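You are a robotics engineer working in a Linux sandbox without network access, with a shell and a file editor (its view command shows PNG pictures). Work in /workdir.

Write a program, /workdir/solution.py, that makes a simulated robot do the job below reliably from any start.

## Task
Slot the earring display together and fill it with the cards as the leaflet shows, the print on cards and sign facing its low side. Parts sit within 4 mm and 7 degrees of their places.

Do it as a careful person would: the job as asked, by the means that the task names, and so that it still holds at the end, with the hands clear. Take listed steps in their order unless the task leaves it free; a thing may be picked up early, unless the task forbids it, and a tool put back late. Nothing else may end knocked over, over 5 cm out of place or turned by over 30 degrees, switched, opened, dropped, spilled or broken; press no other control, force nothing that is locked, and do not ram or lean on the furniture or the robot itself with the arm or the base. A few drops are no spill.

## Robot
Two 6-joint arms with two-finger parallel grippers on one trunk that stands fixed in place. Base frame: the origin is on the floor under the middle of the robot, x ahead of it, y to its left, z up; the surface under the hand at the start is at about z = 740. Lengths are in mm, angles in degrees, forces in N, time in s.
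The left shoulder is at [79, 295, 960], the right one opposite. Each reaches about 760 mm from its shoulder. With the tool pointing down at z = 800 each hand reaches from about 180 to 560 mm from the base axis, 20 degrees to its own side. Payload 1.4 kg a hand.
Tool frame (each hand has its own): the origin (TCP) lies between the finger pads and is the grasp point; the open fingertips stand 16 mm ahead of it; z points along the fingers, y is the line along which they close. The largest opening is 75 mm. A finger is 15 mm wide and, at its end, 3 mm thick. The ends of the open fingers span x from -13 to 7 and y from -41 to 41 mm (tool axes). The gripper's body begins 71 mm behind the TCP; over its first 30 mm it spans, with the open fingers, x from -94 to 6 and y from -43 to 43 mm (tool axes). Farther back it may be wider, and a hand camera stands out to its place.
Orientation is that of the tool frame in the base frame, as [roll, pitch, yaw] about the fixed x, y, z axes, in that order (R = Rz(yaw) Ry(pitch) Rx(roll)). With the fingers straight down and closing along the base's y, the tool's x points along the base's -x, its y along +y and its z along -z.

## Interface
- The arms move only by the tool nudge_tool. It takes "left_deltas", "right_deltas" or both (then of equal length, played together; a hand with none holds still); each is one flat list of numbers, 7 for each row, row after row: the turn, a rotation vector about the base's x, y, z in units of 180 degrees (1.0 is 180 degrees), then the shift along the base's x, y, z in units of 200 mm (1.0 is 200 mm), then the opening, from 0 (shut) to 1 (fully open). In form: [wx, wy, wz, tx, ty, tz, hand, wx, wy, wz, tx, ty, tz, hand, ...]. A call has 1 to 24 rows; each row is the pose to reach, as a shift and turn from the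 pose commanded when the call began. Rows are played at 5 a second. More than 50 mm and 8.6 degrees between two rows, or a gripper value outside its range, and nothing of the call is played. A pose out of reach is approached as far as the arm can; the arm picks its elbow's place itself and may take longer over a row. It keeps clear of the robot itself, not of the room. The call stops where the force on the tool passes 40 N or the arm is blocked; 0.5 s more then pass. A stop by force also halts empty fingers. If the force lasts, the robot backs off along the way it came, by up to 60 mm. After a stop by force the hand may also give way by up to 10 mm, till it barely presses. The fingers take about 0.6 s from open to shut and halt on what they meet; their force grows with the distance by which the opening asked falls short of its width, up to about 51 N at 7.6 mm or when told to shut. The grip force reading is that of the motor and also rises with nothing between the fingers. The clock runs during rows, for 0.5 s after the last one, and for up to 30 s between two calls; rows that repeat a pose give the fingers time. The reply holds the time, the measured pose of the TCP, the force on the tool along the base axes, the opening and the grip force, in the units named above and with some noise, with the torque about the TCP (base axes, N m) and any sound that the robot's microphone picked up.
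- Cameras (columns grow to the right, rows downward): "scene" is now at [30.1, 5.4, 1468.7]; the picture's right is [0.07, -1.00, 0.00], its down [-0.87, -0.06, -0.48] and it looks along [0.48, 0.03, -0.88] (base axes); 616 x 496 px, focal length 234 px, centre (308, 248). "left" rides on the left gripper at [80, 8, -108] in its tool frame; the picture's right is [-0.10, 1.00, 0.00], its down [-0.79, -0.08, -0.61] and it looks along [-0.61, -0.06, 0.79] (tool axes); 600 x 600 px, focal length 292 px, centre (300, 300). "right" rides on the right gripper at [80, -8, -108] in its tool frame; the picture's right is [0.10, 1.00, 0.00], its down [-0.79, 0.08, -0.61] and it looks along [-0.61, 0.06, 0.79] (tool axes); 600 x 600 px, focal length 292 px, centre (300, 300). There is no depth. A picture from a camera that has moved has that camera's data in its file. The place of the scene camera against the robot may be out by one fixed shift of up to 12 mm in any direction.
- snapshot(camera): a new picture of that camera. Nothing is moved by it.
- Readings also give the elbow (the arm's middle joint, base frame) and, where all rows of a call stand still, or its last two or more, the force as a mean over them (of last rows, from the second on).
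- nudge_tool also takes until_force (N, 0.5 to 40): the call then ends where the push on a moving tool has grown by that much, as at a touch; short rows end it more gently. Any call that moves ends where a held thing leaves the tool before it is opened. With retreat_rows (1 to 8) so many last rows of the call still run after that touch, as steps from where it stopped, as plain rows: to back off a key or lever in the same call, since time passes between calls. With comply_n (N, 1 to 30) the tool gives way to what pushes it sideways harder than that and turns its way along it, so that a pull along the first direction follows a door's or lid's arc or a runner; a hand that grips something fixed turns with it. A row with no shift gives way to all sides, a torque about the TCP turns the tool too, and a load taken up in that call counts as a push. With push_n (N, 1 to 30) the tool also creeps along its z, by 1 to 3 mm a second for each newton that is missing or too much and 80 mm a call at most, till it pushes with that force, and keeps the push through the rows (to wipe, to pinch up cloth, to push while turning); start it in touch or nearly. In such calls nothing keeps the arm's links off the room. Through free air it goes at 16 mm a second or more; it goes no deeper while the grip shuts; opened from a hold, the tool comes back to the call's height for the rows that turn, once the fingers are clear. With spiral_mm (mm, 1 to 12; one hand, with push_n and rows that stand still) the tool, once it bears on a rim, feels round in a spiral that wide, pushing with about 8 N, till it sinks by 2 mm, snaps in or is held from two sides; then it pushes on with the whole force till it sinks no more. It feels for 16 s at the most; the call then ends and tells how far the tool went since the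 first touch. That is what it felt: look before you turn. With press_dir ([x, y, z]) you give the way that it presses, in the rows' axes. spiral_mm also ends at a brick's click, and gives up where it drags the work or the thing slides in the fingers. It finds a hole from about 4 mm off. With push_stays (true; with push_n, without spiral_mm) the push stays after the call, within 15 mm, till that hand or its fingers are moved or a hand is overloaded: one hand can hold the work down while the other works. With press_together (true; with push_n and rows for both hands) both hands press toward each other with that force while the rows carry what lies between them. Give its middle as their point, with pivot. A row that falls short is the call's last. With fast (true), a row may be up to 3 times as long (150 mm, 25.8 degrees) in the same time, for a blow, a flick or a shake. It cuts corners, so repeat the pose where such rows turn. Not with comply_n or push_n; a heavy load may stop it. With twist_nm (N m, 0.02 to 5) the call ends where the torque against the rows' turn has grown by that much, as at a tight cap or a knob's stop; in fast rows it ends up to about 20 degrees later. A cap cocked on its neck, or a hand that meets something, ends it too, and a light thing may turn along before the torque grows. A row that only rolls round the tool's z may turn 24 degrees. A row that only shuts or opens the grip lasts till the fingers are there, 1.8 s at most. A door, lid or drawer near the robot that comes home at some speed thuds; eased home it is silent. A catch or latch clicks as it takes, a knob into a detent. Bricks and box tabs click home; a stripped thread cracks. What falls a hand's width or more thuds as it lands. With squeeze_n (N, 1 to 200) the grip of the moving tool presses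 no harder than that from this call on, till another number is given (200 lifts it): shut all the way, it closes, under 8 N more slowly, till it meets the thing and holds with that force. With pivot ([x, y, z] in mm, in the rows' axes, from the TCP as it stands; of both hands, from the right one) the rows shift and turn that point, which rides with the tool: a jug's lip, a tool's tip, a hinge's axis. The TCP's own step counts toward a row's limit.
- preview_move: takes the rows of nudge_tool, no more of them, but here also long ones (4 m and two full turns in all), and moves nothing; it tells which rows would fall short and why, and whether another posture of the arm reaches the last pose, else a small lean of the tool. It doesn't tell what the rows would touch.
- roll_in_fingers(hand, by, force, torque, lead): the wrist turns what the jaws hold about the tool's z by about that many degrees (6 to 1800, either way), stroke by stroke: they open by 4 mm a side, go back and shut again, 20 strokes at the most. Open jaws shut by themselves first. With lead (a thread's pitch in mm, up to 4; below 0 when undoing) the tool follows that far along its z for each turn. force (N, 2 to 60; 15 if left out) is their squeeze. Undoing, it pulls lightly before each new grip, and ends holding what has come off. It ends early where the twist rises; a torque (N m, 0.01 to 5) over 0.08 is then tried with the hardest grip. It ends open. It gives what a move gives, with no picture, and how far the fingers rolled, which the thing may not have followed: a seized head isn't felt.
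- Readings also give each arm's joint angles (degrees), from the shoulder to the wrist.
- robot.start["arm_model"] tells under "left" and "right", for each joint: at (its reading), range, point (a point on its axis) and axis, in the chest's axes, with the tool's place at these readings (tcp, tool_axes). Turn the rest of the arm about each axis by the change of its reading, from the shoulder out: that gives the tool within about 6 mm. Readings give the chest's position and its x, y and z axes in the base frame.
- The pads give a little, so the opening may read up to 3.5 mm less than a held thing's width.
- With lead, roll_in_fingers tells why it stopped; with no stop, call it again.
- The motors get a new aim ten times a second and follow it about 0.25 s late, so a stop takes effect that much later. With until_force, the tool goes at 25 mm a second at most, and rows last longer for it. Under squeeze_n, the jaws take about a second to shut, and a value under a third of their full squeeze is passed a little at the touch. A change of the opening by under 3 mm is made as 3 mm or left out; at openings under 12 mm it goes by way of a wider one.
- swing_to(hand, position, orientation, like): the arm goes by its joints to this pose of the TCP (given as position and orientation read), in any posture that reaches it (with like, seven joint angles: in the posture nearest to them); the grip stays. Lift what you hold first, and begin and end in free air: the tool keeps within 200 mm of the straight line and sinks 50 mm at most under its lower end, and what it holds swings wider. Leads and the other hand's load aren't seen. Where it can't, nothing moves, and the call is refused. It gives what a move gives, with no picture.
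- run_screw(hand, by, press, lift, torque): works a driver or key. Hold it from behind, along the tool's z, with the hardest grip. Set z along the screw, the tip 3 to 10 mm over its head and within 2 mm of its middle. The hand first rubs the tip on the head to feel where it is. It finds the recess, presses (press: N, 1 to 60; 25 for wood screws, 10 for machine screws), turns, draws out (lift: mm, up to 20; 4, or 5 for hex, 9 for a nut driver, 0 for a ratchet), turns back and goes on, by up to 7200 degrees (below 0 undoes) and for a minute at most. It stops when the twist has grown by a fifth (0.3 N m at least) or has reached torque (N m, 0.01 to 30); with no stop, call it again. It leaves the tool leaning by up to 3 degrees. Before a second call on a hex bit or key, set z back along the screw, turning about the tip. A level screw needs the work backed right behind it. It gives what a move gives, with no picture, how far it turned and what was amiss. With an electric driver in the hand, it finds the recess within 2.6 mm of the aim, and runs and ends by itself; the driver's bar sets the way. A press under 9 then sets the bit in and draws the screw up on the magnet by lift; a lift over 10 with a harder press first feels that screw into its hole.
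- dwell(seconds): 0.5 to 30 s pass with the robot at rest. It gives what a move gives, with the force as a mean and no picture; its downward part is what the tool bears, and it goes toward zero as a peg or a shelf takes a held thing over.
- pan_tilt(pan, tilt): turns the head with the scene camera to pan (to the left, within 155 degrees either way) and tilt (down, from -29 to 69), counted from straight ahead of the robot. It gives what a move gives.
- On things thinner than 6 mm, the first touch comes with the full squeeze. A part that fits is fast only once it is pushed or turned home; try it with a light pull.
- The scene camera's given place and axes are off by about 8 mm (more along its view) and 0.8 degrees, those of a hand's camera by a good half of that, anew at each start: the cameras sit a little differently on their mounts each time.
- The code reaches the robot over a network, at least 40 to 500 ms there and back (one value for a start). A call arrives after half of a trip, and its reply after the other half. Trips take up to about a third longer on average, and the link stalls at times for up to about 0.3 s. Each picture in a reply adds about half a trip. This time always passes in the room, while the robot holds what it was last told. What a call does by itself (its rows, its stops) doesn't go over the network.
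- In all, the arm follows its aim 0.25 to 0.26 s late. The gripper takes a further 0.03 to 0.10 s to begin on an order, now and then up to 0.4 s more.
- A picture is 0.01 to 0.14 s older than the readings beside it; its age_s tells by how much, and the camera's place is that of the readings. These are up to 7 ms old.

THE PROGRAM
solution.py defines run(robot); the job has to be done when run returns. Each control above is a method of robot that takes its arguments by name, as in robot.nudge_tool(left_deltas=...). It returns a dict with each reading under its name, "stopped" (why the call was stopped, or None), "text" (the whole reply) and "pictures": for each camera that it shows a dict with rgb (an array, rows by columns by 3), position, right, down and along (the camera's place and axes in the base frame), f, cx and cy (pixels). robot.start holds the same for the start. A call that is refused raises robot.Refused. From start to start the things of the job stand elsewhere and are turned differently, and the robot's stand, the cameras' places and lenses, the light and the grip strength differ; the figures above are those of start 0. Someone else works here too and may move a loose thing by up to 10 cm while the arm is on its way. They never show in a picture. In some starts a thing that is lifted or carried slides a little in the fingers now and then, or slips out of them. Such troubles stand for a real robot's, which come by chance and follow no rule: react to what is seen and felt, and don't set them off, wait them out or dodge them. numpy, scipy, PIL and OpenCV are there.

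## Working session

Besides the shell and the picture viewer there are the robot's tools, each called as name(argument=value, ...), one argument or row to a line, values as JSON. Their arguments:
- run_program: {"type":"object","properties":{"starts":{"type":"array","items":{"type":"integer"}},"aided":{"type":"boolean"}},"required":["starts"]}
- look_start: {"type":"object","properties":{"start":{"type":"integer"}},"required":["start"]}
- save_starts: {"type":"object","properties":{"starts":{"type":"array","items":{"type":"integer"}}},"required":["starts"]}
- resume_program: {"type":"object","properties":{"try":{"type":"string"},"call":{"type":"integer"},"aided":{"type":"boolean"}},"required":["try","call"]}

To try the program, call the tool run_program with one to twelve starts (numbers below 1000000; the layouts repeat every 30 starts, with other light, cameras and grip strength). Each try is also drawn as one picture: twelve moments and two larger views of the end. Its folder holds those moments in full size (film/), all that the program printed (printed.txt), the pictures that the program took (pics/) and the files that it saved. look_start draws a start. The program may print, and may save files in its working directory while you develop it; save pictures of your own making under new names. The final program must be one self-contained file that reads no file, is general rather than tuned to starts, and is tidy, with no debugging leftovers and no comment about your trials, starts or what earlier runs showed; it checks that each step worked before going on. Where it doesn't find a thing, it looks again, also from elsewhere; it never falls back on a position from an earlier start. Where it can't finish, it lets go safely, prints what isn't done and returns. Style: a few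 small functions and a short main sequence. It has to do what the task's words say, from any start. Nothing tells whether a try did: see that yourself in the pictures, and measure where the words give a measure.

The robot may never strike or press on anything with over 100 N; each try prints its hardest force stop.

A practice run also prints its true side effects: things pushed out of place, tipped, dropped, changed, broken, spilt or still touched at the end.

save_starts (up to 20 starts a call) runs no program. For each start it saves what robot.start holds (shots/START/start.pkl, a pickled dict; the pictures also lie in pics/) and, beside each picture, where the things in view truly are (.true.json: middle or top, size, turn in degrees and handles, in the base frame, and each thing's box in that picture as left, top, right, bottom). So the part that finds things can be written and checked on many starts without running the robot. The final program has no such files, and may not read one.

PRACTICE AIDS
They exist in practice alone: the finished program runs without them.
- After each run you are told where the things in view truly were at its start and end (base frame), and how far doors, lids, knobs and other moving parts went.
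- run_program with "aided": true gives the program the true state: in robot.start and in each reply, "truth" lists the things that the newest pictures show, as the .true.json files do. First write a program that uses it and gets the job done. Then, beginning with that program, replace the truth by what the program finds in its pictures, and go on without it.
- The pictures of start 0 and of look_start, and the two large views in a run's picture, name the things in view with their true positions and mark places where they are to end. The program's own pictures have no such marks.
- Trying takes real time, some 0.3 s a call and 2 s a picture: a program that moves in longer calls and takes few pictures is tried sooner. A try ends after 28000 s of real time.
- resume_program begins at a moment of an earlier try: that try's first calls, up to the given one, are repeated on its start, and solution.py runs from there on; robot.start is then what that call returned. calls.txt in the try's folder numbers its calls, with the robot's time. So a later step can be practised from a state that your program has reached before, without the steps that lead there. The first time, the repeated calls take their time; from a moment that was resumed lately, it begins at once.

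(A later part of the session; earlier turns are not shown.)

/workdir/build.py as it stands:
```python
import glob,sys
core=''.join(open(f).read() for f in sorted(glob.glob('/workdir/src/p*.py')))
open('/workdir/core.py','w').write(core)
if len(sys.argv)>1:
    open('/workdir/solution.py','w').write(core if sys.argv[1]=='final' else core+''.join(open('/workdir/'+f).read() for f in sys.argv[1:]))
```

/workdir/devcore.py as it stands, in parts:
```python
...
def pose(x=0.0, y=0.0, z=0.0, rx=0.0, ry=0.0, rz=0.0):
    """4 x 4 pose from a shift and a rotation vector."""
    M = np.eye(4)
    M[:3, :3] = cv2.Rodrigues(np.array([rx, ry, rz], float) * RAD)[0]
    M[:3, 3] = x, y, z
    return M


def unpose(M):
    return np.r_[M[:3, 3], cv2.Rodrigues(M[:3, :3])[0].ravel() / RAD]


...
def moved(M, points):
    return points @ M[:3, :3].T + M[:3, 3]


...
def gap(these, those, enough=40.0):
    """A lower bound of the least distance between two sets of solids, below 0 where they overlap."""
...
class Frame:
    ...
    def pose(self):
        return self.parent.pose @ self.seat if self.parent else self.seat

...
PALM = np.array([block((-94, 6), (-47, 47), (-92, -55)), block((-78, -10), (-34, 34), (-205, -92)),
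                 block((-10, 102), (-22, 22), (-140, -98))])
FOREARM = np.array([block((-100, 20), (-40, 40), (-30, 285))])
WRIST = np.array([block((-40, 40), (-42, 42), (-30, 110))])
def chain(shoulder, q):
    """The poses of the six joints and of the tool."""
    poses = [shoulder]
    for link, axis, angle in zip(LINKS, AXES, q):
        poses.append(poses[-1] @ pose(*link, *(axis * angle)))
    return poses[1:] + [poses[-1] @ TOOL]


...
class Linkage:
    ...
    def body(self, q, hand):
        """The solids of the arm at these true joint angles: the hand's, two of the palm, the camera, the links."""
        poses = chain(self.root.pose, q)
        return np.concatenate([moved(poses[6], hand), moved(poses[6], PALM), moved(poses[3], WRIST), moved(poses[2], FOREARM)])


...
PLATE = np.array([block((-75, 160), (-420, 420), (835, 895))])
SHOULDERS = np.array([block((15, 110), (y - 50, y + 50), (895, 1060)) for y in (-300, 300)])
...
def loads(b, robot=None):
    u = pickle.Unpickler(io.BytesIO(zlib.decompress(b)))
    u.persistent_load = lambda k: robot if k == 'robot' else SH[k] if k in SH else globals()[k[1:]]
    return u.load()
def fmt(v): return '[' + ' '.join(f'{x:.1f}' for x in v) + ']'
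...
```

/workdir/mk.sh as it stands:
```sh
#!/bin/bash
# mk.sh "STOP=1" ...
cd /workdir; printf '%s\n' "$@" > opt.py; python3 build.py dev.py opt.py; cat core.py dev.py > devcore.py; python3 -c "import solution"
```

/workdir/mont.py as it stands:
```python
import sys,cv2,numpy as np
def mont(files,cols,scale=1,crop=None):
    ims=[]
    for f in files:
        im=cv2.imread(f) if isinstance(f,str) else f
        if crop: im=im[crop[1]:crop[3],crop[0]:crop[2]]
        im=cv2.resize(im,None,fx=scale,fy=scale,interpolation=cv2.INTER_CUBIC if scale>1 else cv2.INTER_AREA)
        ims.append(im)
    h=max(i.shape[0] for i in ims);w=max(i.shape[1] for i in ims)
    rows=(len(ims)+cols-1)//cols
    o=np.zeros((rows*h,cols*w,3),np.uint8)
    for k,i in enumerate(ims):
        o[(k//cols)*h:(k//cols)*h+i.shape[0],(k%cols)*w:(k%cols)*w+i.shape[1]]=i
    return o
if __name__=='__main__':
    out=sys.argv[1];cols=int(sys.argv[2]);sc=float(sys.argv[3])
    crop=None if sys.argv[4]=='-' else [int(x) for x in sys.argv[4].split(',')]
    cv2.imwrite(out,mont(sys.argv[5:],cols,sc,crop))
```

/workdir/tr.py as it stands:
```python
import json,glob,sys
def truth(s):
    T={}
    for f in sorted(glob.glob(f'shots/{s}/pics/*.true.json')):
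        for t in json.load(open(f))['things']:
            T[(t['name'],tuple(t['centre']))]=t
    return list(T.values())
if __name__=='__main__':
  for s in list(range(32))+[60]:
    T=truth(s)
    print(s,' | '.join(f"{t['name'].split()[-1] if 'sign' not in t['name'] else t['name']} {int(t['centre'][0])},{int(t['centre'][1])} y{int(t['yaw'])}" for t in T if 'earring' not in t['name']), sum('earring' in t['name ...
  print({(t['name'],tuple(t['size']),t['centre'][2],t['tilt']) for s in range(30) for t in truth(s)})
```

```bash
cd /workdir && cat src/p8* && cat dev.py fake.py sm.py
```

```text
# ---------------------------------------------------------------- the display

SIDE_Z = 7.5
NOTCHES = ((36, 85), (-8, 55), (-52, 25))
CARD_Z = 8.0
POST_NOTCH = (62, 162)
HARD = 4.0
# on the base: the two sides, the sign, and the cards in the corners
PLACES = ([pose(x, 0, SIDE_Z, rz=90) for x in (-100, 100)] + [pose(0, POST_NOTCH[0], SIDE_Z + POST_NOTCH[1])]
          + [pose(x, y, SIDE_Z + z + CARD_Z) for x in (-62, 62) for y, z in NOTCHES[::2]])


def footprint(place, shape, border):
    """Points all over the ground that a thing covers, with a border."""
    x, y = shape.size[:2] / 2 + border
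    return moved(place, np.mgrid[-x:x:21j, -y:y:9j, :1].reshape(3, -1).T)


def slide(stops):
    """Close poses on the table through these poses."""
    path = []
    for a, b in zip(stops, stops[1:]):
        shift, turn = (b - a)[:3, 3], heading(inv(a) @ b)
        count = int((norm(shift) + 2 * abs(turn)) / 12) + 1
        path += [pose(*shift * k / count) @ a @ pose(rz=turn * k / count) for k in range(1, count + 1)]
    return path


class Display(Handling):
    """The steps of the leaflet."""

    def __init__(self, robot):
        super().__init__(robot)
        self.drawn = np.zeros(2)

    def holder_shift(self, site, obstacles):
        """The shift of the card holder, if any, after which all cards are easy to bring to a site."""
        def ease(shift):
            return min(max((reach(arm, shift @ level(card.pose) @ grip) - 3 * cost for arm, cost, grip in holds), default=0) for card in cards)
        cards = [card for card in self.cards if card.parent is self.holder]
        holds = [(arm, cost, grip) for arm in self.arms for cost, grip in HANDLES[CARD].grips
                 if min(max(reach(arm, site @ place @ grip) for place in row) for row in (PLACES[3::2], PLACES[4::2])) > 3]
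        shifts = [pose(far * np.cos(turn * RAD), far * np.sin(turn * RAD)) for far in (22, 33, 55, 75) for turn in range(90, 241, 15)]
        shifts = [shift for shift in shifts if gap(moved(shift, self.holder.solids), obstacles) > 8
                  and self.free[cell_of(footprint(shift @ self.holder.pose, CARD_HOLDER, 15))].all()]
        return max([np.eye(4)] + shifts, key=lambda s: min(ease(s), 7) - np.sqrt(norm(s[:3, 3])) / 2 + s[1, 3] / 50)

    def sites(self):
        """Places for the base on the free table, each with how well the hardest part can be set in there."""
        shift = self.holder_shift(pose(350, -20, TABLE_Z, rz=-90), self.stand.solids)
        holders = np.concatenate([self.stand.solids, self.holder.solids, moved(shift, self.holder.solids)])
        frame, hand = np.concatenate([moved(place, SIDE.solids) for place in PLACES[:2]]), np.concatenate([jaws(14), PALM])
        takings = [self.takings(part) for part in self.sides + [self.sign]]
        arm = min(self.arms, key=lambda a: norm((a.shoulder - self.holder.pose)[:2, 3]))
        plans = [plan for plan in self.takings(self.cards[4], shift) if plan.arm is arm]
        takings += [[plan for plan in plans if gap(moved(place @ plan.grip, hand), frame) > 5] for place in PLACES[3:]]

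        def handiness(site):
            merits = []
            for place, plans in zip(PLACES, takings):
                merits.append(-99)
                for plan in plans:
                    if plan.spare / 2 - plan.cost > merits[-1]:
                        merits[-1] = max(merits[-1], aimed(plan, site @ place).merit)
            post = min(norm(moved(site, np.array([-100, 62, 0])) - (shift @ card.pose)[:3, 3]) for card in self.cards)
            return 1.2 * min(merits[:5] + [(post - 85) / 8]) + np.clip(min(merits[5:]), 0, 3)
        sites, tried = [], self.random.uniform((260, -170, -120), (460, 90, -60), (4000, 3))
        for count in (200, 320):
            for x, y, yaw in tried:
                site = pose(x, y, self.table.pose[2, 3], rz=yaw)
                if len(sites) < count and self.free[cell_of(footprint(site, BASE, 2))].all():
                    room = gap(moved(site, BASE.solids), holders)
                    if room > 10:
                        sites.append((handiness(site) + room / 30, site))
            sites.sort(key=lambda s: -s[0])
            tried = [unpose(site)[[0, 1, 5]] + self.random.normal(0, (8, 8, 3)) for _, site in sites[:10] * 40]
        return sites

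    def path_to(self, site):
        """A way for the base to slide to a site past the holders, or None."""
        here, holders = level(self.base.pose), np.concatenate([self.stand.solids, self.holder.solids])
        need = min(13, gap(self.base.solids, holders), gap(moved(site, BASE.solids), holders)) - 1
        for size in np.linspace(0, 1, 60):
            end = site if abs(heading(inv(here) @ site)) < 90 + 20 * size * self.random.normal() else site @ pose(rz=180)
            direct = slide([here, end])
            middle = pose(*self.random.normal(0, 70 * size, 2)) @ direct[len(direct) // 2] @ pose(rz=self.random.normal(0, 40 * size))
            path = slide([here, middle, end])
            if all(gap(moved(place, BASE.solids), holders) > need and self.free[cell_of(footprint(place, BASE, -5))].all() for place in path):
                return path
        return None

    def in_the_way(self, path):
        swept = np.concatenate([moved(place, BASE.solids) for place in path])
        return [rail for rail in self.rails if rail.parent in self.arms] or [rail for rail in self.rails if gap(rail.solids, swept) < 18], swept

    def choose_path(self):
        """The way of the base to a site where the hands reach all seats."""
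        best = -50, None
        for merit, site in self.sites()[::3]:
            for part, place in zip(self.sides + [self.sign], PLACES):
                plan = self.plan(part, [site @ place]) if merit > best[0] else None
                merit = min(merit, plan.merit - 6) if plan else -99
            path = self.path_to(site) if merit > best[0] else None
            if path:
                best = max(best, (merit - len(path) / 30 - 0.2 * len(self.in_the_way(path)[0]), path), key=lambda b: b[0])
        if best[1] is None:
            raise Trouble("there is no place within reach to build the display")
        return best[1]

    def put_aside(self, rail, swept):
        """Lay a rail where it is easy to take and out of the way of the base."""
        others, places = np.concatenate([self.solids(rail), swept]), []
        for x, y, yaw in self.random.uniform((230, -560, -180), (600, 560, 180), (8000, 3)):
            place = pose(x, y, self.table.pose[2, 3], rz=yaw - 10 * np.sin(4 * yaw * RAD))
            room = gap(moved(place, RAIL.solids), others, 45) if self.free[cell_of(footprint(place, RAIL, 14))].all() else 0
            if room > 26:
                spare = max(reach(arm, place @ grip) for arm in self.arms for _, grip in HANDLES[RAIL].grips[:2])
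                places.append((room / 10 + spare - norm((place - rail.pose)[:3, 3]) / 150, place))
        places = [place for _, place in sorted(places, key=lambda p: -p[0])]
        for first in range(0, len(places), 4):
            if self.plan(rail, places[first:first + 4]):
                arm, goal = self.take(rail, lambda: places[first:first + 4])
                way = self.carry(arm, rail, goal)
                self.look(self.view(arm))
                arm.follow(way, pace=16)
                arm.hover(raised(goal, 5), inv(rail.seat), (4, 4, 2.5, 1.5, 0.8, 3))
                arm.pull(raised(arm.pose, goal[2, 3] - rail.pose[2, 3] - 2))
                self.release(arm, rail, self.table)
                return self.confirm(arm, rail)
        raise Trouble("there is no room to put a rail aside")

    def hauling(self, path):
        """The hold on an end wall of the base that takes it farthest along a path."""
        best = -99, None
        for plan in self.takings(self.base):
            arm, clear, steps = plan.arm, self.clearance(plan.arm, [self.base], alone=True), 0
            for place in path:
                q = arm.joints(place @ plan.grip)
                if arm.leeway(q) < 4 or clear(q, jaws(22)) < 7:
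                    break
                steps += 1
            merit = steps + plan.spare / 4 - plan.cost
            if steps and merit > best[0] and self.bare_way(arm, self.base, None, self.base.pose @ plan.grip)[1] > 2:
                best = merit, plan._replace(goal=path[:steps])
        if best[1] is None:
            raise Trouble("the base is out of reach")
        return best[1]

    def haul(self, plan):
        """Slide the base by an end wall."""
        base, arm = self.base, plan.arm
        self.travel(arm, arm.true_q, [arm.joints(place @ plan.grip) for place in plan.goal])
        if not self.close_on(base, plan):
            return False
        for place in plan.goal + plan.goal[-1:] * 4:
            if place is not plan.goal[-1] or norm(unpose(inv(place) @ base.pose)[[0, 1, 5]]) > 3:
                arm.pull(place @ inv(base.seat))
        self.release(arm, base, self.table)
        return self.confirm(arm, base)

    def set_base(self):
        """Slide the base to where both hands can work on it, its front towards the robot."""
        path = self.choose_path()
        for _ in range(10):
            off = unpose(inv(path[-1]) @ self.base.pose)
            if norm(off[:2]) < 10 and abs(off[5]) < 3:
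                if self.base.pose[0, 1] < 0:
                    self.base.put(self.table, self.base.seat @ pose(rz=180), LYING)
                return
            rails, swept = self.in_the_way(path)
            if rails:
                self.put_aside(rails[0], swept)
            else:
                self.haul(self.hauling(path))
                path = self.path_to(path[-1]) or self.choose_path()
        raise Trouble("the base does not slide to its place")

    def set_sides(self):
        self.mend()
        for side, place in zip(self.sides, PLACES):
            if side not in self.seats:
                self.fit_in(side, Seat([self.base], place, 22 - SIDE_Z, 11))

    def set_rails(self):
        """The top rail comes first, as it holds the sides at the right distance for the others."""
        self.mend()
        for number, (y, z) in enumerate(NOTCHES):
            seat, loose = Seat(self.sides, pose(y, 0, z), 10.5, 7), self.rails[number:]
            if loose[0] not in self.seats:
                handy = [rail for rail in loose if self.plan(rail, [seat.pose, seat.pose @ pose(rz=180)])]
                if not handy:
                    self.put_aside(loose[0], NOTHING)
                self.rails[number:] = sorted(loose, key=lambda rail: rail not in handy)
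                self.fit_in(self.rails[number], seat)

    def slots(self, colour):
        """The free seats for cards of a colour."""
        seats = [Seat([self.rails[CARD_COLOURS.index(colour)]], pose(x, 0, CARD_Z), 18 - CARD_Z, 5) for x in (-62, 0, 62)]
        return [seat for seat in seats if all(norm(seat.offset(part)[:3]) > 15 for part in self.seats if part.shape is CARD)]

    def draw_holder(self, shift):
        """Slide the card holder by one of its cards."""
        holder, before = self.holder, self.holder.pose
        cards = sorted(self.group(holder)[1:], key=lambda card: norm(card.local[:2, 3] - (0, -20)))
        card, plan = next(((c, plan) for c in cards if (plan := self.plan(c, [shift @ level(c.pose)]))), (None, None))
        if plan is None or not self.close_on(card, plan):
            raise Trouble("the card holder could not be taken hold of")
        slot, place = pose(*(inv(before) @ card.pose)[:2, 3], 6), shift @ holder.pose
        try:
            for step in slide([holder.pose, place]) + [place] * 3:
                if step is not place or norm((card.pose - place @ slot)[:2, 3]) > 4:
                    plan.arm.pull(step @ slot @ inv(card.seat))
        finally:
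            holder.put(self.table, self.lying(card.pose @ inv(slot)), ROUGH)
            self.drawn += (holder.pose - before)[:2, 3]
            self.release(plan.arm, card, holder)
            card.put(holder, slot, SLOTTED[CARD])
        self.confirm(plan.arm, holder)

    def next_card(self, colour):
        """Share out the free slots among the cards, and give the farthest card with its slot.

        Where a card cannot be brought to a free slot, one that is in already moves on to make room for it.
        """
        def merit(card, seat):
            plan = self.plan(card, [seat.pose])
            return plan.merit if plan else -99
        seats = self.slots(colour)
        cards = [arm.held for arm in self.arms if arm.held] or [c for c in self.cards if c.colour == colour and c not in self.seats]
        merits = np.array([[merit(card, seat) for seat in seats] for card in cards])
        pairs = sorted(zip(*linear_sum_assignment(np.exp(-merits / 4))), key=lambda pair: merits[pair])
        card, seat, worst = cards[pairs[0][0]], seats[pairs[0][1]], merits[pairs[0]]
        for other in self.seats:
            if (worst < HARD and other.colour == colour and card.parent not in self.arms and merit(other, seat) > HARD
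                    and any(aimed(plan, other.pose).merit + 5 > max(worst, 0) for plan in self.takings(card))):
                return other, seat
        k, j = max(np.argwhere(merits > HARD) if worst < HARD < merits.max() else pairs,
                   key=lambda pair: cards[pair[0]].local[1, 3] + merits[tuple(pair)] / 10)
        return cards[k], seats[j]

    def set_cards(self, colour):
        """Draw the holder near if need be, and slide it back before its last card is taken."""
        self.mend()
        while self.slots(colour):
            waiting = len(self.group(self.holder)) - 1
            if waiting > 1 and not any(arm.held for arm in self.arms):
                shift = self.holder_shift(self.base.pose, self.solids(*self.group(self.holder)))
                if shift[:2, 3].any():
                    self.draw_holder(shift)
            elif waiting == 1 and norm(self.drawn) > 38 and not any(arm.held for arm in self.arms):
                self.draw_holder(pose(*unit(self.drawn) * 22 - self.drawn))
            self.fit_in(*self.next_card(colour))

    def set_sign(self):
        self.mend()
        if self.sign not in self.seats:
            self.fit_in(self.sign, Seat(self.sides, pose(POST_NOTCH[0], 0, POST_NOTCH[1]), 14, 5))

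    def check(self):
        """Look the whole display over from both hands, and take them away."""
        for arm in self.arms:
            for rail in self.rails[::2]:
                self.behold(arm, rail, self.seats[rail], elsewhere=True)
            self.mend()
            self.park()

    def persist(self, step, *arguments):
        """Do a step; after a mishap, put things in order and go on with it."""
        for attempts_left in range(5, -1, -1):
            try:
                if attempts_left < 5:
                    self.recover()
                return step(*arguments)
            except Trouble:
                if not attempts_left:
                    raise


def leaflet(display):
    """The steps in their order: what each is called, and how it is done."""
    return ([("finding the parts", display.survey), ("the base", display.set_base), ("the sides", display.set_sides),
             ("the rails", display.set_rails)]
            + [(f"the {colour} cards", display.set_cards, colour) for colour in CARD_COLOURS]
            + [("the sign", display.set_sign), ("the last check", display.check)])


def run(robot):
    display = Display(robot)
    steps = leaflet(display)
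    try:
        while steps:
            display.persist(*steps[0][1:])
            del steps[0]
    except (Trouble, robot.Refused) as trouble:
        print(f"Stopped, as {trouble}. Not done: {', '.join(step[0] for step in steps)}.")


# ================= DEV ONLY
import pickle, zlib, io, time, traceback, os, sys
np.set_printoptions(precision=2, suppress=True, linewidth=200)
SH = dict(BASE=BASE, SIDE=SIDE, RAIL=RAIL, CARD=CARD, SIGN=SIGN, CARD_HOLDER=CARD_HOLDER, SIDE_HOLDER=SIDE_HOLDER)
LOGF = None
def log(*a):
    global LOGF
    if LOGF is None: LOGF = open('log.txt', 'w')
    print(*a, file=LOGF, flush=True)
class Rob:
    def __init__(s, r): s.r = r; s.start = r.start; s.Refused = r.Refused; s.n = 0; s.t = 0; s.last = None; s.pic = None
    def __getattr__(s, k):
        def f(**kw):
            r = getattr(s.r, k)(**kw); s.n += 1; s.t = r.get('t', s.t); s.last = r
            if k == 'snapshot': s.pic = r['pictures'][kw['camera']]
            if r.get('stopped'): log('   STOPPED', s.n, r['stopped'], r['text'][:300])
            elif k == 'nudge_tool':
                odd = [l for l in r['text'].split('\n') if l.strip() and not l.startswith(('left_', 'right_', 't:', 'chest', 'head pan', 'left joints', 'right joints'))]
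                key = ''.join(c for c in str(odd) if not c.isdigit())
                if key != getattr(Rob, 'key', '[]'): log('   TEXT', s.n, odd)
                Rob.key = key
            return r
        return f
def dumps(o):
    b = io.BytesIO(); p = pickle.Pickler(b)
    def pid(x):
        if isinstance(x, Rob) or type(x).__name__ == 'Fake': return 'robot'
        if isinstance(x, type) and x.__name__ in globals() and x is globals()[x.__name__] and x.__module__ == Bench.__module__: return 'G' + x.__name__
        if isinstance(x, Shape): return next((k for k, v in SH.items() if v is x), None)
    p.persistent_id = pid; p.dump(o); return zlib.compress(b.getvalue(), 1)
def loads(b, robot=None):
    u = pickle.Unpickler(io.BytesIO(zlib.decompress(b)))
    u.persistent_load = lambda k: robot if k == 'robot' else SH[k] if k in SH else globals()[k[1:]]
    return u.load()
def fmt(v): return '[' + ' '.join(f'{x:.1f}' for x in v) + ']'
def trace(cls, name, say):
    f = getattr(cls, name)
    def g(s, *a, **k):
        t0 = time.process_time(); r = f(s, *a, **k)
        m = say(s, r, *a, **k)
        if m: log(f' {s.robot.n} t{s.robot.t:.0f} {name} {m}' + (f' cpu{time.process_time()-t0:.0f}' if time.process_time() - t0 > 3 else ''))
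        return r
    setattr(cls, name, g)
_look = Bench.look
SAVE = True
def look(s, view):
    if SAVE:
        fr, h = s.free, s.heights; s.free = s.heights = None
        who = next((a.name for a in s.arms if a.camera is view.camera), 'scene')
        open(f'look{s.robot.n:04d}.z', 'wb').write(dumps((s, who, {k: (cv2.imencode('.jpg', v, [1, 97])[1] if k == 'rgb' else v) for k, v in s.robot.pic.items()})))
        s.free, s.heights = fr, h
    return _look(s, view)
Bench.look = look
def short(t): return {'holder of the sides': 'stand', 'card holder': 'holder'}.get(t.name, t.name.split()[0][:4]) + ('*' if isinstance(t.parent, Arm) else '')
trace(Bench, 'look', lambda s, r, v: next((a.name for a in s.arms if a.camera is v.camera), 'scene') + ' ' + ' '.join(f'{short(t)}{q*100:.0f}' for t, q in r.items() if q is not None and (t.shape is not CARD or t.parent is not s.holder)))
trace(Survey, 'locate', lambda s, r, v, t: f'{t.name} {r} {fmt(unpose(t.pose)[[0,1,5]])}')
def tilt(g): return f'{fmt(g[:3,3])} tilt{np.degrees(np.arctan2(g[0,2],-g[2,2])):.0f} flip{int(g[1,1]<0)}'
trace(Handling, 'plan', lambda s, r, p, *g: sys._getframe(2).f_code.co_name in ('take', 'reseat', 'draw_holder') and f'{p.name} ' + (f'{r.arm.name} {tilt(r.grip)} lean{np.degrees(np.arcsin(r.grip[2,1])):.0f}' if r else 'None'))
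trace(Handling, 'close_on', lambda s, r, p, pl: f'{p.name} {r} w{pl.arm.opening:.1f}' + (f' off{fmt(unpose(pl.grip@p.seat))}' if r else ''))
_off = Seat.offset
def soff(s, part):
    r = _off(s, part); a = part.parent; who = sys._getframe(1).f_code.co_name
    if who == 'insert': log(f'   {who} {part.name} off{fmt(r)}' + (f' F{fmt(a.force)}' if isinstance(a, Arm) else ''))
    return r
Seat.offset = soff
_h = Seat.height
def sh(s, part):
    r = _h(s, part)
    if sys._getframe(1).f_code.co_name == 'press_home' and r != getattr(s, 'lasth', None): s.lasth = r; log(f'   pressed h{r:.1f} off{fmt(_off(s, part))}')
    return r
Seat.height = sh
_al = Arm.alight
def al(s, tool):
    b = s.bias.copy(); _al(s, tool); g = s.joints(tool)
    print(s.robot.n, s.name, *np.r_[g, g - s.joints(raised(tool, 6)), s.true_q - g, b, (s.pose - tool)[:3, 3]].round(3), file=open('al.txt', 'a'))
    s.errs = getattr(s, 'errs', 0) + 1
Arm.alight = al
def hov(s, r, goal, grip, tol):
    n, s.errs = s.errs, 0
    return f'{s.name} n{n} {fmt(unpose(inv(goal)@s.pose@inv(grip)))}'
trace(Arm, 'hover', hov)
trace(Arm, 'pull', lambda s, r, tool: sys._getframe(2).f_code.co_name in ('haul', 'draw_holder') and f'{s.name} {fmt(unpose(inv(tool)@s.pose))} F{fmt(s.force)}')
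trace(Bench, 'go', lambda s, r, arm, way: way and f'{arm.name} n{len(way)} q{way[-1].round().astype(int).tolist()}' + (f' err{fmt(arm.true_q-way[-1])} bias{fmt(arm.bias)}' if abs(arm.true_q-way[-1]).max() > 1.2 or abs(arm.bias).max() > 1 else ''))
trace(Display, 'choose_path', lambda s, r: f'{fmt(unpose(r[-1])[[0,1,5]])} n{len(r)} rails{len(s.in_the_way(r)[0])}')
trace(Display, 'hauling', lambda s, r, p: f'{r.arm.name} {fmt(r.grip[:3,3])} {len(r.goal)}/{len(p)}')
def state(d): return ' '.join(f'{short(p)} h{s.height(p):.1f} x{s.offset(p)[0]:.1f} r{s.offset(p)[3]:.1f};' for p, s in d.seats.items() if p.shape is not CARD or p is list(d.seats)[-1] or not s.holds(p))
_mend = Handling.mend
def mend(s):
    if sys._getframe(1).f_code.co_name in ('fit_in', 'check'): log('  STATE', state(s))
    _mend(s)
Handling.mend = mend
_rs = Handling.reseat
def reseat(s, p):
    log('  RESEAT', p.name, fmt(s.seats[p].offset(p))); _rs(s, p); log('  STATE', state(s))
Handling.reseat = reseat
_rec = Handling.recover
def recover(s):
    log('  RECOVER', s.robot.n, getattr(s, 'why', None)); open(f'ckr{s.robot.n}.z', 'wb').write(dumps((s, 0, s.robot.n))); _rec(s)
Handling.recover = recover
_ti = Trouble.__init__
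def ti(s, m): _ti(s, m); log('  TROUBLE', m[:150])
Trouble.__init__ = ti
RESUME = None; STOP = 99; EXTRA = None
def run(robot):
    rob = Rob(robot); t0 = time.time(); k = 0
    if RESUME:
        d, k, rob.n = loads(open(RESUME, 'rb').read(), rob)
    else: d = Display(rob)
    steps = leaflet(d)
    try:
        while k < min(len(steps), STOP):
            log('STEP', k, steps[k][0], 'call', rob.n, 't', rob.t, 'real', int(time.time() - t0), 'cpu', int(time.process_time()))
            d.persist(*steps[k][1:]); k += 1
            open(f'ck{k:02d}.z', 'wb').write(dumps((d, k, rob.n)))
        if EXTRA: EXTRA(d)
        print('done', k, 't', int(rob.t), 'real', int(time.time() - t0))
    except Exception as e:
        log(traceback.format_exc()); print('FAILED in', k, steps[min(k, len(steps) - 1)][0], repr(e)[:200])
        open('ckfail.z', 'wb').write(dumps((d, k, rob.n)))
from devcore import *
import devcore
from tr import truth
from multiprocessing import Pool
class Fake:
    class Refused(Exception): pass
    def __init__(s,S): s.start=S;s.p={n:pose_read(S,n) for n in('left','right')};s.n=0;s.t=0
    def pan_tilt(s,**k): pass
    def nudge_tool(s,**k):
        n='left' if 'left_deltas' in k else 'right';R=np.reshape(k[n+'_deltas'],(-1,7));s.n+=1;s.t+=len(R)/5+.8
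        D=np.diff(np.r_[np.zeros((1,7)),R],axis=0);assert norm(D[:,3:6],axis=1).max()<.25
        r=R[-1];M=s.p[n].copy();M[:3,:3]=pose(0,0,0,*r[:3]*180)[:3,:3]@M[:3,:3];M[:3,3]+=r[3:6]*200;s.p[n]=M
        from scipy.spatial.transform import Rotation as Ro
        return {n+'_position':M[:3,3],n+'_orientation':Ro.from_matrix(M[:3,:3]).as_euler('xyz',True),n+'_gripper_width':r[6]*75,n+'_force':[0,0,0],'stopped':None}
Arm.FRICTION=Arm.FRICTION*0
class D(Display):
    def view(s,arm=None): s.robot.n+=1;return None
    def look(s,v): return {t:.8 for t in s.things}
    def insert(s,arm,part,seat):
        log('J3',int(arm.joints(seat.pose@inv(part.seat))[2]),part.name);arm.follow([arm.joints(seat.pose@inv(part.seat))]);s.robot.t+=20
Arm.alight=lambda s,tool:(s.follow([s.joints(tool)]),setattr(s,'errs',1))
_grip=Arm.grip
def grip(s,o):
    _grip(s,o)
    if o==0: s.opening=s.asked=HANDLES[sys._getframe(1).f_locals['part'].shape].width
Arm.grip=grip
def make(st):
    S=pickle.load(open(f'shots/{st}/start.pkl','rb'));T=truth(st);d=D(Fake(S));get=lambda k:[t for t in T if k in t['name']]
    P=lambda t,dy=0:pose(*t['centre'][:2],0,rz=t['yaw']+dy)
    cs=get('earring card');H=P(cs[0]);c=np.mean([t['centre'] for t in cs],0);H[:2,3]=c[:2];assert len(cs)==9
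    rails=get('rail')+[dict(centre=[171,-57],yaw=-89)]
    for t,M in zip([d.base,d.stand,d.holder]+d.rails,[P(get('base')[0]),P(max(get('stepped'),key=lambda t:t['centre'][1]),90),H@pose(0,3.4)]+[P(r) for r in rails]):
        t.put(d.table,M,LYING);d.things+=d.group(t)
    for c in d.cards: c.colour=min(cs,key=lambda t:norm(c.pose[:2,3]-t['centre'][:2]))['name'].split()[0];c.name=c.colour+' card'
    p=S['pictures']['scene'];d.head.local=camera_read(p);ys=d.stand.pose[1,3]
    free,H=lay_of_land(View(p,d.head),np.concatenate([d.solids()[1:],d.left.solids,d.right.solids]))
    broad=grown(grown(free,-25),25)>0;front=np.median(CELLS[broad.argmax(0),0,0][broad.any(0)&(abs(CELLS[0,:,1])<450)]);front=min(front,min(t.solids[...,0].min() for t in d.things)-5);log('front',front)
    box=(CELLS[...,0]>=front)&(CELLS[...,0]<max(560,d.base.solids[...,0].max()+10))&(CELLS[...,1]>ys-130)&(CELLS[...,1]<d.holder.pose[1,3]+220)
    free[CELLS[...,1]<ys-130]=False;d.free=free|box;d.heights=np.where(box,740,np.minimum(H,np.where(CELLS[...,0]<600,800,1040)));d.margin=FREE;d.park();return d
def minj(L):
    return sorted(int(l.split()[1]) for l in L.split('\n') if l.startswith('J3'))[:4]
def one(st):
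    devcore.LOGF=open(f'v/fake{st}.txt','w');d=make(st);t0=time.process_time();fails=[]
    for name,f,*a in leaflet(d)[1:LAST]:
        log('STEP',name)
        try: f(*a)
        except Trouble as e:
            fails.append(f'{name}: {e}');open(f'v/fake{st}.z','wb').write(dumps(d.__dict__))
            if 'card' not in name or any(x.held for x in d.arms): break
    L=open(f'v/fake{st}.txt').read()
    return f"{st} site{fmt(unpose(d.base.pose)[[0,1,5]])} t{d.robot.t:.0f} cpu{time.process_time()-t0:.0f} hauls{L.count('hauling')} aside{L.count('close_on rail')-3} cards{L.count('card True')} drawn{fmt(d.drawn)} minJ3 {minj(L)} {fails}"
LAST=99
if __name__=='__main__':
    with Pool(2) as p:
        for r in p.imap(one,[int(a) for a in sys.argv[1:]] or range(30)): print(r,flush=True)
# sm.py RUN : summary of logs
import sys,glob,re
for run in sorted(glob.glob(f'runs/{int(sys.argv[1]):03d}_*')):
    if len(sys.argv)>2 and run.split('start')[1] not in sys.argv[2:]: continue
    L=open(run+'/log.txt').read().split('\n');out=[];n=0;pr=0
    for l in L:
        w=l.split()
        if not w: continue
        if w[0]=='STEP': out.append('|')
        elif 'close_on' in l: out.append(w[3][:2]+('!' if 'False' in l else ''))
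        elif w[0]=='insert' and 'sm' : pass
        elif w[0]=='pressed': out[-1]+='p'
        elif w[0]=='DOWN': out[-1]+='v'
        elif w[0]=='RESEAT': out.append('RESEAT('+' '.join(w[1:])+')')
        elif w[0]=='TROUBLE': out.append('TROUBLE('+' '.join(w[1:])[-60:]+')')
        elif 'locate' in l and len(out)>1: out.append('LOC('+w[3]+(' F' if 'False' in l else '')+')')
    print(run[5:],' '.join(out))
```

```bash
cd /workdir && cat exp1.py && cat lk.py rk.py
```

```text
STOP=3
def rack(d, tag):
    B=inv(d.base.pose);o=f'RACK {tag} '
    for s in d.sides: u=unpose(B@s.pose@pose(rz=-90));o+=f'lean{u[4]:.1f} z{u[2]:.1f} | '
    for r in d.rails:
        u=unpose(B@r.pose)
        if abs(u[0])<15 and abs(u[1])<70 and u[2]>20: o+=f'R{"*" if r.parent in d.arms else ""}{fmt(u)} '
    log(o, 'base', fmt(unpose(d.base.pose)[[0,1,5]]))
    return sum(unpose(B@s.pose@pose(rz=-90))[4] for s in d.sides)/2
def pressv(self, point, F):
    poses = chain(self.root.pose, self.true_q)
    torque = np.array([np.cross(point - M[:3, 3], F) @ M[:3, :3] @ axis for M, axis in zip(poses, AXES)])
    lead = torque / 1000 / self.STIFFNESS
    aim = self.q + self.bias + lead + np.clip(lead, -self.FRICTION, self.FRICTION)
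    self.play(self.steps(self.aim, aim, 12) + [aim])
    self.belief.fade(self.slack, 1, self.SLACK / 2)
_ins = Handling.insert
def ins(d, arm, part, seat):
    _ins(d, arm, part, seat)
    if part.shape is RAIL:
        m = rack(d, 'home')
        if part is d.rails[0]:
            for f in (1.5, 3, 4.5, 6, 7.5, 9):
                if abs(m) < 0.3: break
                pressv(arm, part.pose[:3,3], -np.sign(m)*f*d.base.pose[:3,0] + (0,0,-12))
                for s in d.sides: s.doubt((0,0,0,1,0,0))
                d.inspect(arm, part); rack(d, f'loaded {f} F{fmt(arm.force)}')
                arm.press(part.pose[:3,3], 1)
                d.inspect(arm, part); m = rack(d, f'unloaded {f}')
Handling.insert = ins
def nomend(d): rack(d, 'released')
def EXTRA(d):
    Handling.mend = nomend
    d.set_rails()
# lk.py RUN n n n [-c crop thing] : replay looks and overlay
from devcore import *
import devcore,glob
from mont import mont
devcore.SAVE=False
def load(run,n):
    run=glob.glob(f'runs/{int(run):03d}_*')[0] if run.isdigit() else glob.glob('runs/*'+run)[0]
    d,who,p=loads(open(f'{run}/look{int(n):04d}.z','rb').read());p['rgb']=cv2.imdecode(p['rgb'],1)
    return d,View(p,d.head if who=='scene' else getattr(d,who).camera),who
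def overlay(d,view,sc=1.5,crop=None,dots=True):
    im=np.ascontiguousarray(np.clip(view.rgb,0,255).astype(np.uint8)[:,:,::-1]);o0=np.zeros(2)
    if crop is not None:
        c=view.project(moved(inv(view.camera.pose),crop[0]));h=crop[1];o0=np.clip(c-h,0,np.array(im.shape[1::-1])-2*h).astype(int);im=im[o0[1]:o0[1]+2*h,o0[0]:o0[0]+2*h]
    im=cv2.resize(im,None,fx=sc,fy=sc,interpolation=cv2.INTER_CUBIC)
    for t in d.things*dots:
        o=Outline(view,t.shape,t.belief.between(view.camera,t)[0],moved(inv(t.pose),d.screens(view.camera)))
        for u in (o.pixels+.5-o0)*sc:
            if 0<=u[1]<im.shape[0] and 0<=u[0]<im.shape[1]: im[int(u[1]),int(u[0])]=(255,0,255) if t.colour in('white','green') else (255,255,0)
    return im
if __name__=='__main__':
    A=[a for a in sys.argv[2:] if a[0]!='-'];F={a[1]:a[2:] for a in sys.argv[2:] if a[0]=='-'};ims=[]
    for n in A:
        d,v,who=load(sys.argv[1],n)
        if 'b' not in F: r=devcore._look(d,v);print(n,who,' '.join(f'{short(t)}{q*100:.0f}' for t,q in r.items() if q is not None))
        crop=None;sc=float(F.get('s',1))
        if 'c' in F:
            t=next((a.held for a in d.arms if a.held),d.base) if 't' not in F else eval('d.'+F['t']);crop=(moved(t.pose,np.array(eval(F.get('p','0,0,10')))),int(F['c']));sc=300*sc/crop[1]
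        ims.append(overlay(d,v,sc,crop,'n' not in F))
    cv2.imwrite('v/a.png',mont(ims,int(F.get('w',2))))
# rk.py RUN a b : rack history from looks
from lk import *
import re
run=glob.glob('runs/*'+sys.argv[1])[0]
ns=sorted(int(re.findall(r'look(\d+)',f)[0]) for f in glob.glob(run+'/look*.z'))
for i,n in enumerate(ns):
    if int(sys.argv[2])<=n<=int(sys.argv[3]) and (i+1==len(ns) or ns[i+1]!=n+1):
        d,v,who=load(sys.argv[1],n);devcore._look(d,v)
        B=inv(d.base.pose);o=f'{n} '
        for s in d.sides: u=unpose(B@s.pose@pose(rz=-90));o+=f'S x{u[0]:.1f} y{u[1]:.1f} z{u[2]:.1f} lean{u[4]:.1f} p{u[3]:.1f} | '
        for r in d.rails+[d.sign]:
            u=unpose(B@r.pose)
            if abs(u[0])<15 and abs(u[1])<70 and u[2]>20: o+=f'R{"*" if r.parent in d.arms else ""}{fmt(u)} '
        print(o)
```

```bash
cd /workdir && grep -n "TEXT\|TROUBLE\|plan rail" runs/023_start13/log.txt | cut -c1-420 | head -30
```

```text
103: 139 t303 plan rail left [0.0 0.0 20.0] tilt15 flip0 lean0
128: 179 t384 plan rail left [-30.0 0.0 20.0] tilt0 flip0 lean0
150: 221 t467 plan rail right [0.0 -6.9 24.4] tilt0 flip0 lean32 cpu5
154:   TEXT 229 ["right hand out of reach, approached as far as the arm can: row 2 (row 2: the arm would meet the robot's body; short by 9.0 mm and 0.0 degrees)"]
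155:  TROUBLE the right arm fell short
157:   TEXT 230 []
174:  TROUBLE the display has been moved
188: 267 t586 plan rail right [60.0 0.0 20.0] tilt-0 flip1 lean0
213: 305 t657 plan rail left [-60.0 0.0 20.0] tilt0 flip0 lean0
233: 333 t709 plan rail right [60.0 0.0 20.0] tilt-0 flip1 lean0
249: 357 t754 plan rail right [0.0 -6.9 24.4] tilt0 flip0 lean32
253:   TEXT 363 ["right hand out of reach, approached as far as the arm can: row 2 (row 2: the arm would meet the robot's body; short by 6.0 mm and 0.0 degrees)"]
254:  TROUBLE the right arm fell short
256:   TEXT 364 []
266: 377 t809 plan rail right [0.0 -6.9 24.4] tilt0 flip0 lean32 cpu4
268:   TEXT 382 ["right hand out of reach, approached as far as the arm can: row 18 (row 18: the arm would meet the robot's body; short by 3.0 mm and 1.0 degrees)"]
271:  TROUBLE the right arm fell short
273:   TEXT 385 []
283: 398 t874 plan rail right [0.0 -6.9 24.4] tilt0 flip0 lean32 cpu7
287:   TEXT 405 ["right hand out of reach, approached as far as the arm can: row 2 (row 2: the arm would meet the robot's body; short by 10.0 mm and 0.0 degrees)"]
288:  TROUBLE the right arm fell short
290:   TEXT 406 []
300: 419 t945 plan rail right [0.0 -6.9 24.4] tilt0 flip0 lean32 cpu5
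302:   TEXT 424 ["right hand out of reach, approached as far as the arm can: row 22 (row 22: the arm would meet the robot's body; short by 3.0 mm and 1.0 degrees)"]
305:  TROUBLE the right arm fell short
```

```bash
cd /workdir && grep -H "plan rail" v/fake*.txt | grep -v "lean-\?0" | head -20; python3 - <<'E'
from tr import truth
for s in range(30):
    T=truth(s); R=[t for t in T if 'rail' in t['name']]
    print(s,[(round(t['centre'][0]),round(t['centre'][1]),round(t['yaw'])) for t in R])
E
```

```text
v/fake13.txt: 86 t231 plan rail None
v/fake13.txt: 105 t289 plan rail None
v/fake13.txt: 105 t289 plan rail left [50.0 6.9 24.4] tilt29 flip0 lean-32
v/fake13.txt: 105 t289 plan rail left [50.0 6.9 24.4] tilt29 flip0 lean-32
v/fake2.txt: 117 t260 plan rail left [0.0 0.0 20.0] tilt40 flip0 lean-8
v/fake2.txt: 117 t260 plan rail left [0.0 0.0 20.0] tilt40 flip0 lean-8
v/fake22.txt: 109 t290 plan rail right [0.0 0.0 20.0] tilt40 flip0 lean16
v/fake22.txt: 109 t290 plan rail right [0.0 0.0 20.0] tilt40 flip0 lean16
v/fake23.txt: 76 t185 plan rail None
v/fake23.txt: 76 t185 plan rail None
v/fake23.txt: 100 t264 plan rail None
v/fake23.txt: 100 t264 plan rail None
v/fake23.txt: 100 t264 plan rail left [0.0 2.7 22.7] tilt0 flip0 lean-12
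v/fake23.txt: 100 t264 plan rail left [0.0 2.7 22.7] tilt0 flip0 lean-12
v/fake23.txt: 140 t359 plan rail None
v/fake23.txt: 140 t359 plan rail right [0.0 -4.9 23.7] tilt0 flip0 lean22
v/fake23.txt: 140 t359 plan rail right [0.0 -4.9 23.7] tilt0 flip0 lean22
v/fake7.txt: 143 t381 plan rail left [0.0 0.0 23.0] tilt-0 flip1 lean-24
v/fake7.txt: 143 t381 plan rail left [0.0 0.0 23.0] tilt-0 flip1 lean-24
0 [(368, 364, 31), (291, -85, -82), (366, -6, -96)]
1 [(316, 239, -105), (282, -67, -100), (380, -58, 112)]
2 [(620, 407, 82), (352, 3, -88), (398, 160, -90)]
3 [(249, 292, -84), (250, 38, -79), (317, 236, -89)]
4 [(218, 110, -87), (244, -239, 97), (341, 43, -95)]
5 [(241, 178, 86), (301, -109, -88), (295, 272, 94)]
6 [(333, 77, 91), (338, -200, -84), (393, -21, -89)]
7 [(348, 231, 91), (301, -72, -80), (690, 229, 72)]
8 [(243, 145, -104), (223, -166, -92), (325, -112, -70)]
9 [(245, 274, -96), (282, -131, 99), (323, 190, -91)]
10 [(246, 110, -97), (237, -176, -94), (302, 99, -94)]
11 [(223, 224, -94), (220, -34, -94), (275, 132, 93)]
12 [(336, 295, -93), (406, -186, 88), (390, 141, -85)]
13 [(396, 425, -174), (171, -57, -89), (232, 271, 94)]
14 [(274, 214, 110), (219, -28, -94), (578, -15, 111)]
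15 [(284, 145, -85), (293, -180, -91), (368, 42, -91)]
16 [(301, 203, -85), (274, -43, -83), (348, 72, -89)]
17 [(289, 227, -87), (290, -247, -100), (344, 47, -89)]
18 [(303, 130, -91), (311, -138, -97), (363, 119, 95)]
19 [(315, 166, 97), (341, -155, -85), (400, 219, 90)]
20 [(287, 202, 86), (285, -42, -83), (348, -27, -90)]
21 [(223, 114, 102), (233, -169, -94), (287, 21, -87)]
22 [(267, 301, 67), (183, -130, 101), (262, 53, -84)]
23 [(198, 161, -91), (185, -142, 80), (246, 221, 91)]
24 [(292, 311, -90), (588, 19, 91), (348, 151, -92)]
25 [(258, 240, -90), (243, -28, 100), (308, 101, -90)]
26 [(271, 106, -79), (329, -166, -116), (339, 102, 87)]
27 [(571, 177, 97), (222, -120, -95), (274, 7, -88)]
28 [(342, 126, -90), (289, 26, -91), (285, 338, 85)]
29 [(565, 426, -2), (234, 118, -84), (329, 41, -94)]
```

```bash
cd /workdir && ./mk.sh "STOP=99" && ls runs/023_start13/ck* && cat > x.py <<'E'
from devcore import *
import glob
for f in sorted(glob.glob('runs/023_start13/ckr*.z')):
    d,_,n=loads(open(f,'rb').read())
    a=d.right
    true=a.body(a.true_q,a.hand)
    poses=chain(a.shoulder,a.q)
    read=np.concatenate([moved(poses[6], a.hand), moved(poses[6], PALM), moved(poses[3], WRIST), moved(poses[2], FOREARM)])
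    print(n,a.q.round(),a.opening,'true',fmt(unpose(a.pose)[:3]),'read',fmt(poses[6][:3,3]), fmt(unpose(a.pose@inv(poses[6]))[3:]))
    print('  plate true',fmt([gap(b[None],PLATE,80) for b in true]),'\n  plate read',fmt([gap(b[None],PLATE,80) for b in read]),'\n  sh read',fmt([gap(b[None],SHOULDERS,80) for b in read]))
E
python3 x.py; sed -n 148,160p runs/023_start13/log.txt | cut -c1-250; sed -n 218,232p runs/023_start13/calls.txt | cut -c1-200
```

```text
runs/023_start13/ck01.z
runs/023_start13/ck02.z
runs/023_start13/ck03.z
runs/023_start13/ckfail.z
runs/023_start13/ckr229.z
runs/023_start13/ckr253.z
runs/023_start13/ckr363.z
runs/023_start13/ckr384.z
runs/023_start13/ckr405.z
229 [ 53.  33.  99.  65.  27. -41.] 32.3 true [199.1 -50.4 849.1] read [189.3 -42.3 848.3] [-3.3 0.5 2.2]
  plate true [14.5 24.4 44.3 58.2 33.9 70.9 76.9 62.7 78.0] 
  plate read [4.7 14.7 34.7 48.7 17.6 48.3 59.3 53.9 80.0] 
  sh read [80.0 80.0 80.0 80.0 80.0 80.0 80.0 80.0 80.0]
253 [-56.  -8.  97.  68.   3.   1.] 32.3 true [219.4 -505.8 1040.7] read [223.0 -527.6 1049.8] [3.4 3.3 1.6]
  plate true [80.0 80.0 80.0 80.0 80.0 80.0 80.0 80.0 80.0] 
  plate read [80.0 80.0 80.0 80.0 80.0 80.0 80.0 80.0 80.0] 
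  sh read [80.0 80.0 80.0 80.0 80.0 80.0 80.0 80.0 80.0]
363 [ 53.  32.  98.  67.  27. -41.] 32.1 true [199.6 -49.7 856.5] read [191.0 -41.6 855.7] [-3.5 0.4 2.1]
  plate true [15.0 24.7 44.7 58.4 37.4 74.4 80.0 62.3 80.0] 
  plate read [6.5 16.4 36.4 50.3 19.1 52.2 61.3 59.2 80.0] 
  sh read [80.0 80.0 80.0 80.0 80.0 80.0 80.0 80.0 80.0]
384 [ 53.  32.  98.  67.  27. -41.] 32.1 true [199.2 -50.6 857.4] read [190.9 -42.7 856.4] [-3.4 0.5 2.1]
  plate true [14.7 24.6 44.4 58.3 40.2 77.2 80.0 62.6 80.0] 
  plate read [6.4 16.3 36.2 50.2 19.1 51.5 60.6 59.7 80.0] 
  sh read [80.0 80.0 80.0 80.0 80.0 80.0 80.0 80.0 80.0]
405 [ 53.  32.  98.  67.  27. -41.] 32.1 true [200.4 -51.6 856.8] read [192.1 -43.7 855.9] [-3.4 0.5 2.1]
  plate true [15.8 25.8 45.5 59.5 39.4 76.4 80.0 63.8 80.0] 
  plate read [7.6 17.5 37.4 51.4 20.3 52.6 61.6 59.0 80.0] 
  sh read [80.0 80.0 80.0 80.0 80.0 80.0 80.0 80.0 80.0]
 221 t467 look left base57 stand77 rail81 rail72 rail73 side62 side59
  STATE side h0.1 x-0.1 r0.3; side h0.9 x-0.0 r-0.5; rail h1.9 x-0.3 r0.1; rail h-0.0 x-0.4 r0.4;
 221 t467 plan rail right [0.0 -6.9 24.4] tilt0 flip0 lean32 cpu5
 225 t495 go left n2 q[55, -8, 98, 72, 0, 0]
 227 t502 go right n1 q[53, 33, 100, 69, 25, -43]
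 228 t502 look right base51 holder85 rail84 side61
   TEXT 229 ["right hand out of reach, approached as far as the arm can: row 2 (row 2: the arm would meet the robot's body; short by 9.0 mm and 0.0 degrees)"]
  TROUBLE the right arm fell short
  RECOVER 229 None
   TEXT 230 []
 232 t515 go right n2 q[-55, -8, 98, 72, 0, 0]
 234 t516 look scene base85 holder71 stand80 rail74 rail78 side82 side68 sign0
 234 t516 locate rail False [166.9 -51.2 90.9]
218 465.0 s nudge_tool
219 467.2 s nudge_tool
220 467.3 s snapshot
221 467.7 s snapshot
222 482.5 s nudge_tool
223 488.1 s nudge_tool
224 493.5 s nudge_tool
225 494.6 s nudge_tool
226 500.1 s nudge_tool
227 502.1 s nudge_tool
228 502.1 s snapshot
229 503.4 s nudge_tool
230 505.4 s nudge_tool
231 510.9 s nudge_tool
232 515.3 s nudge_tool
```

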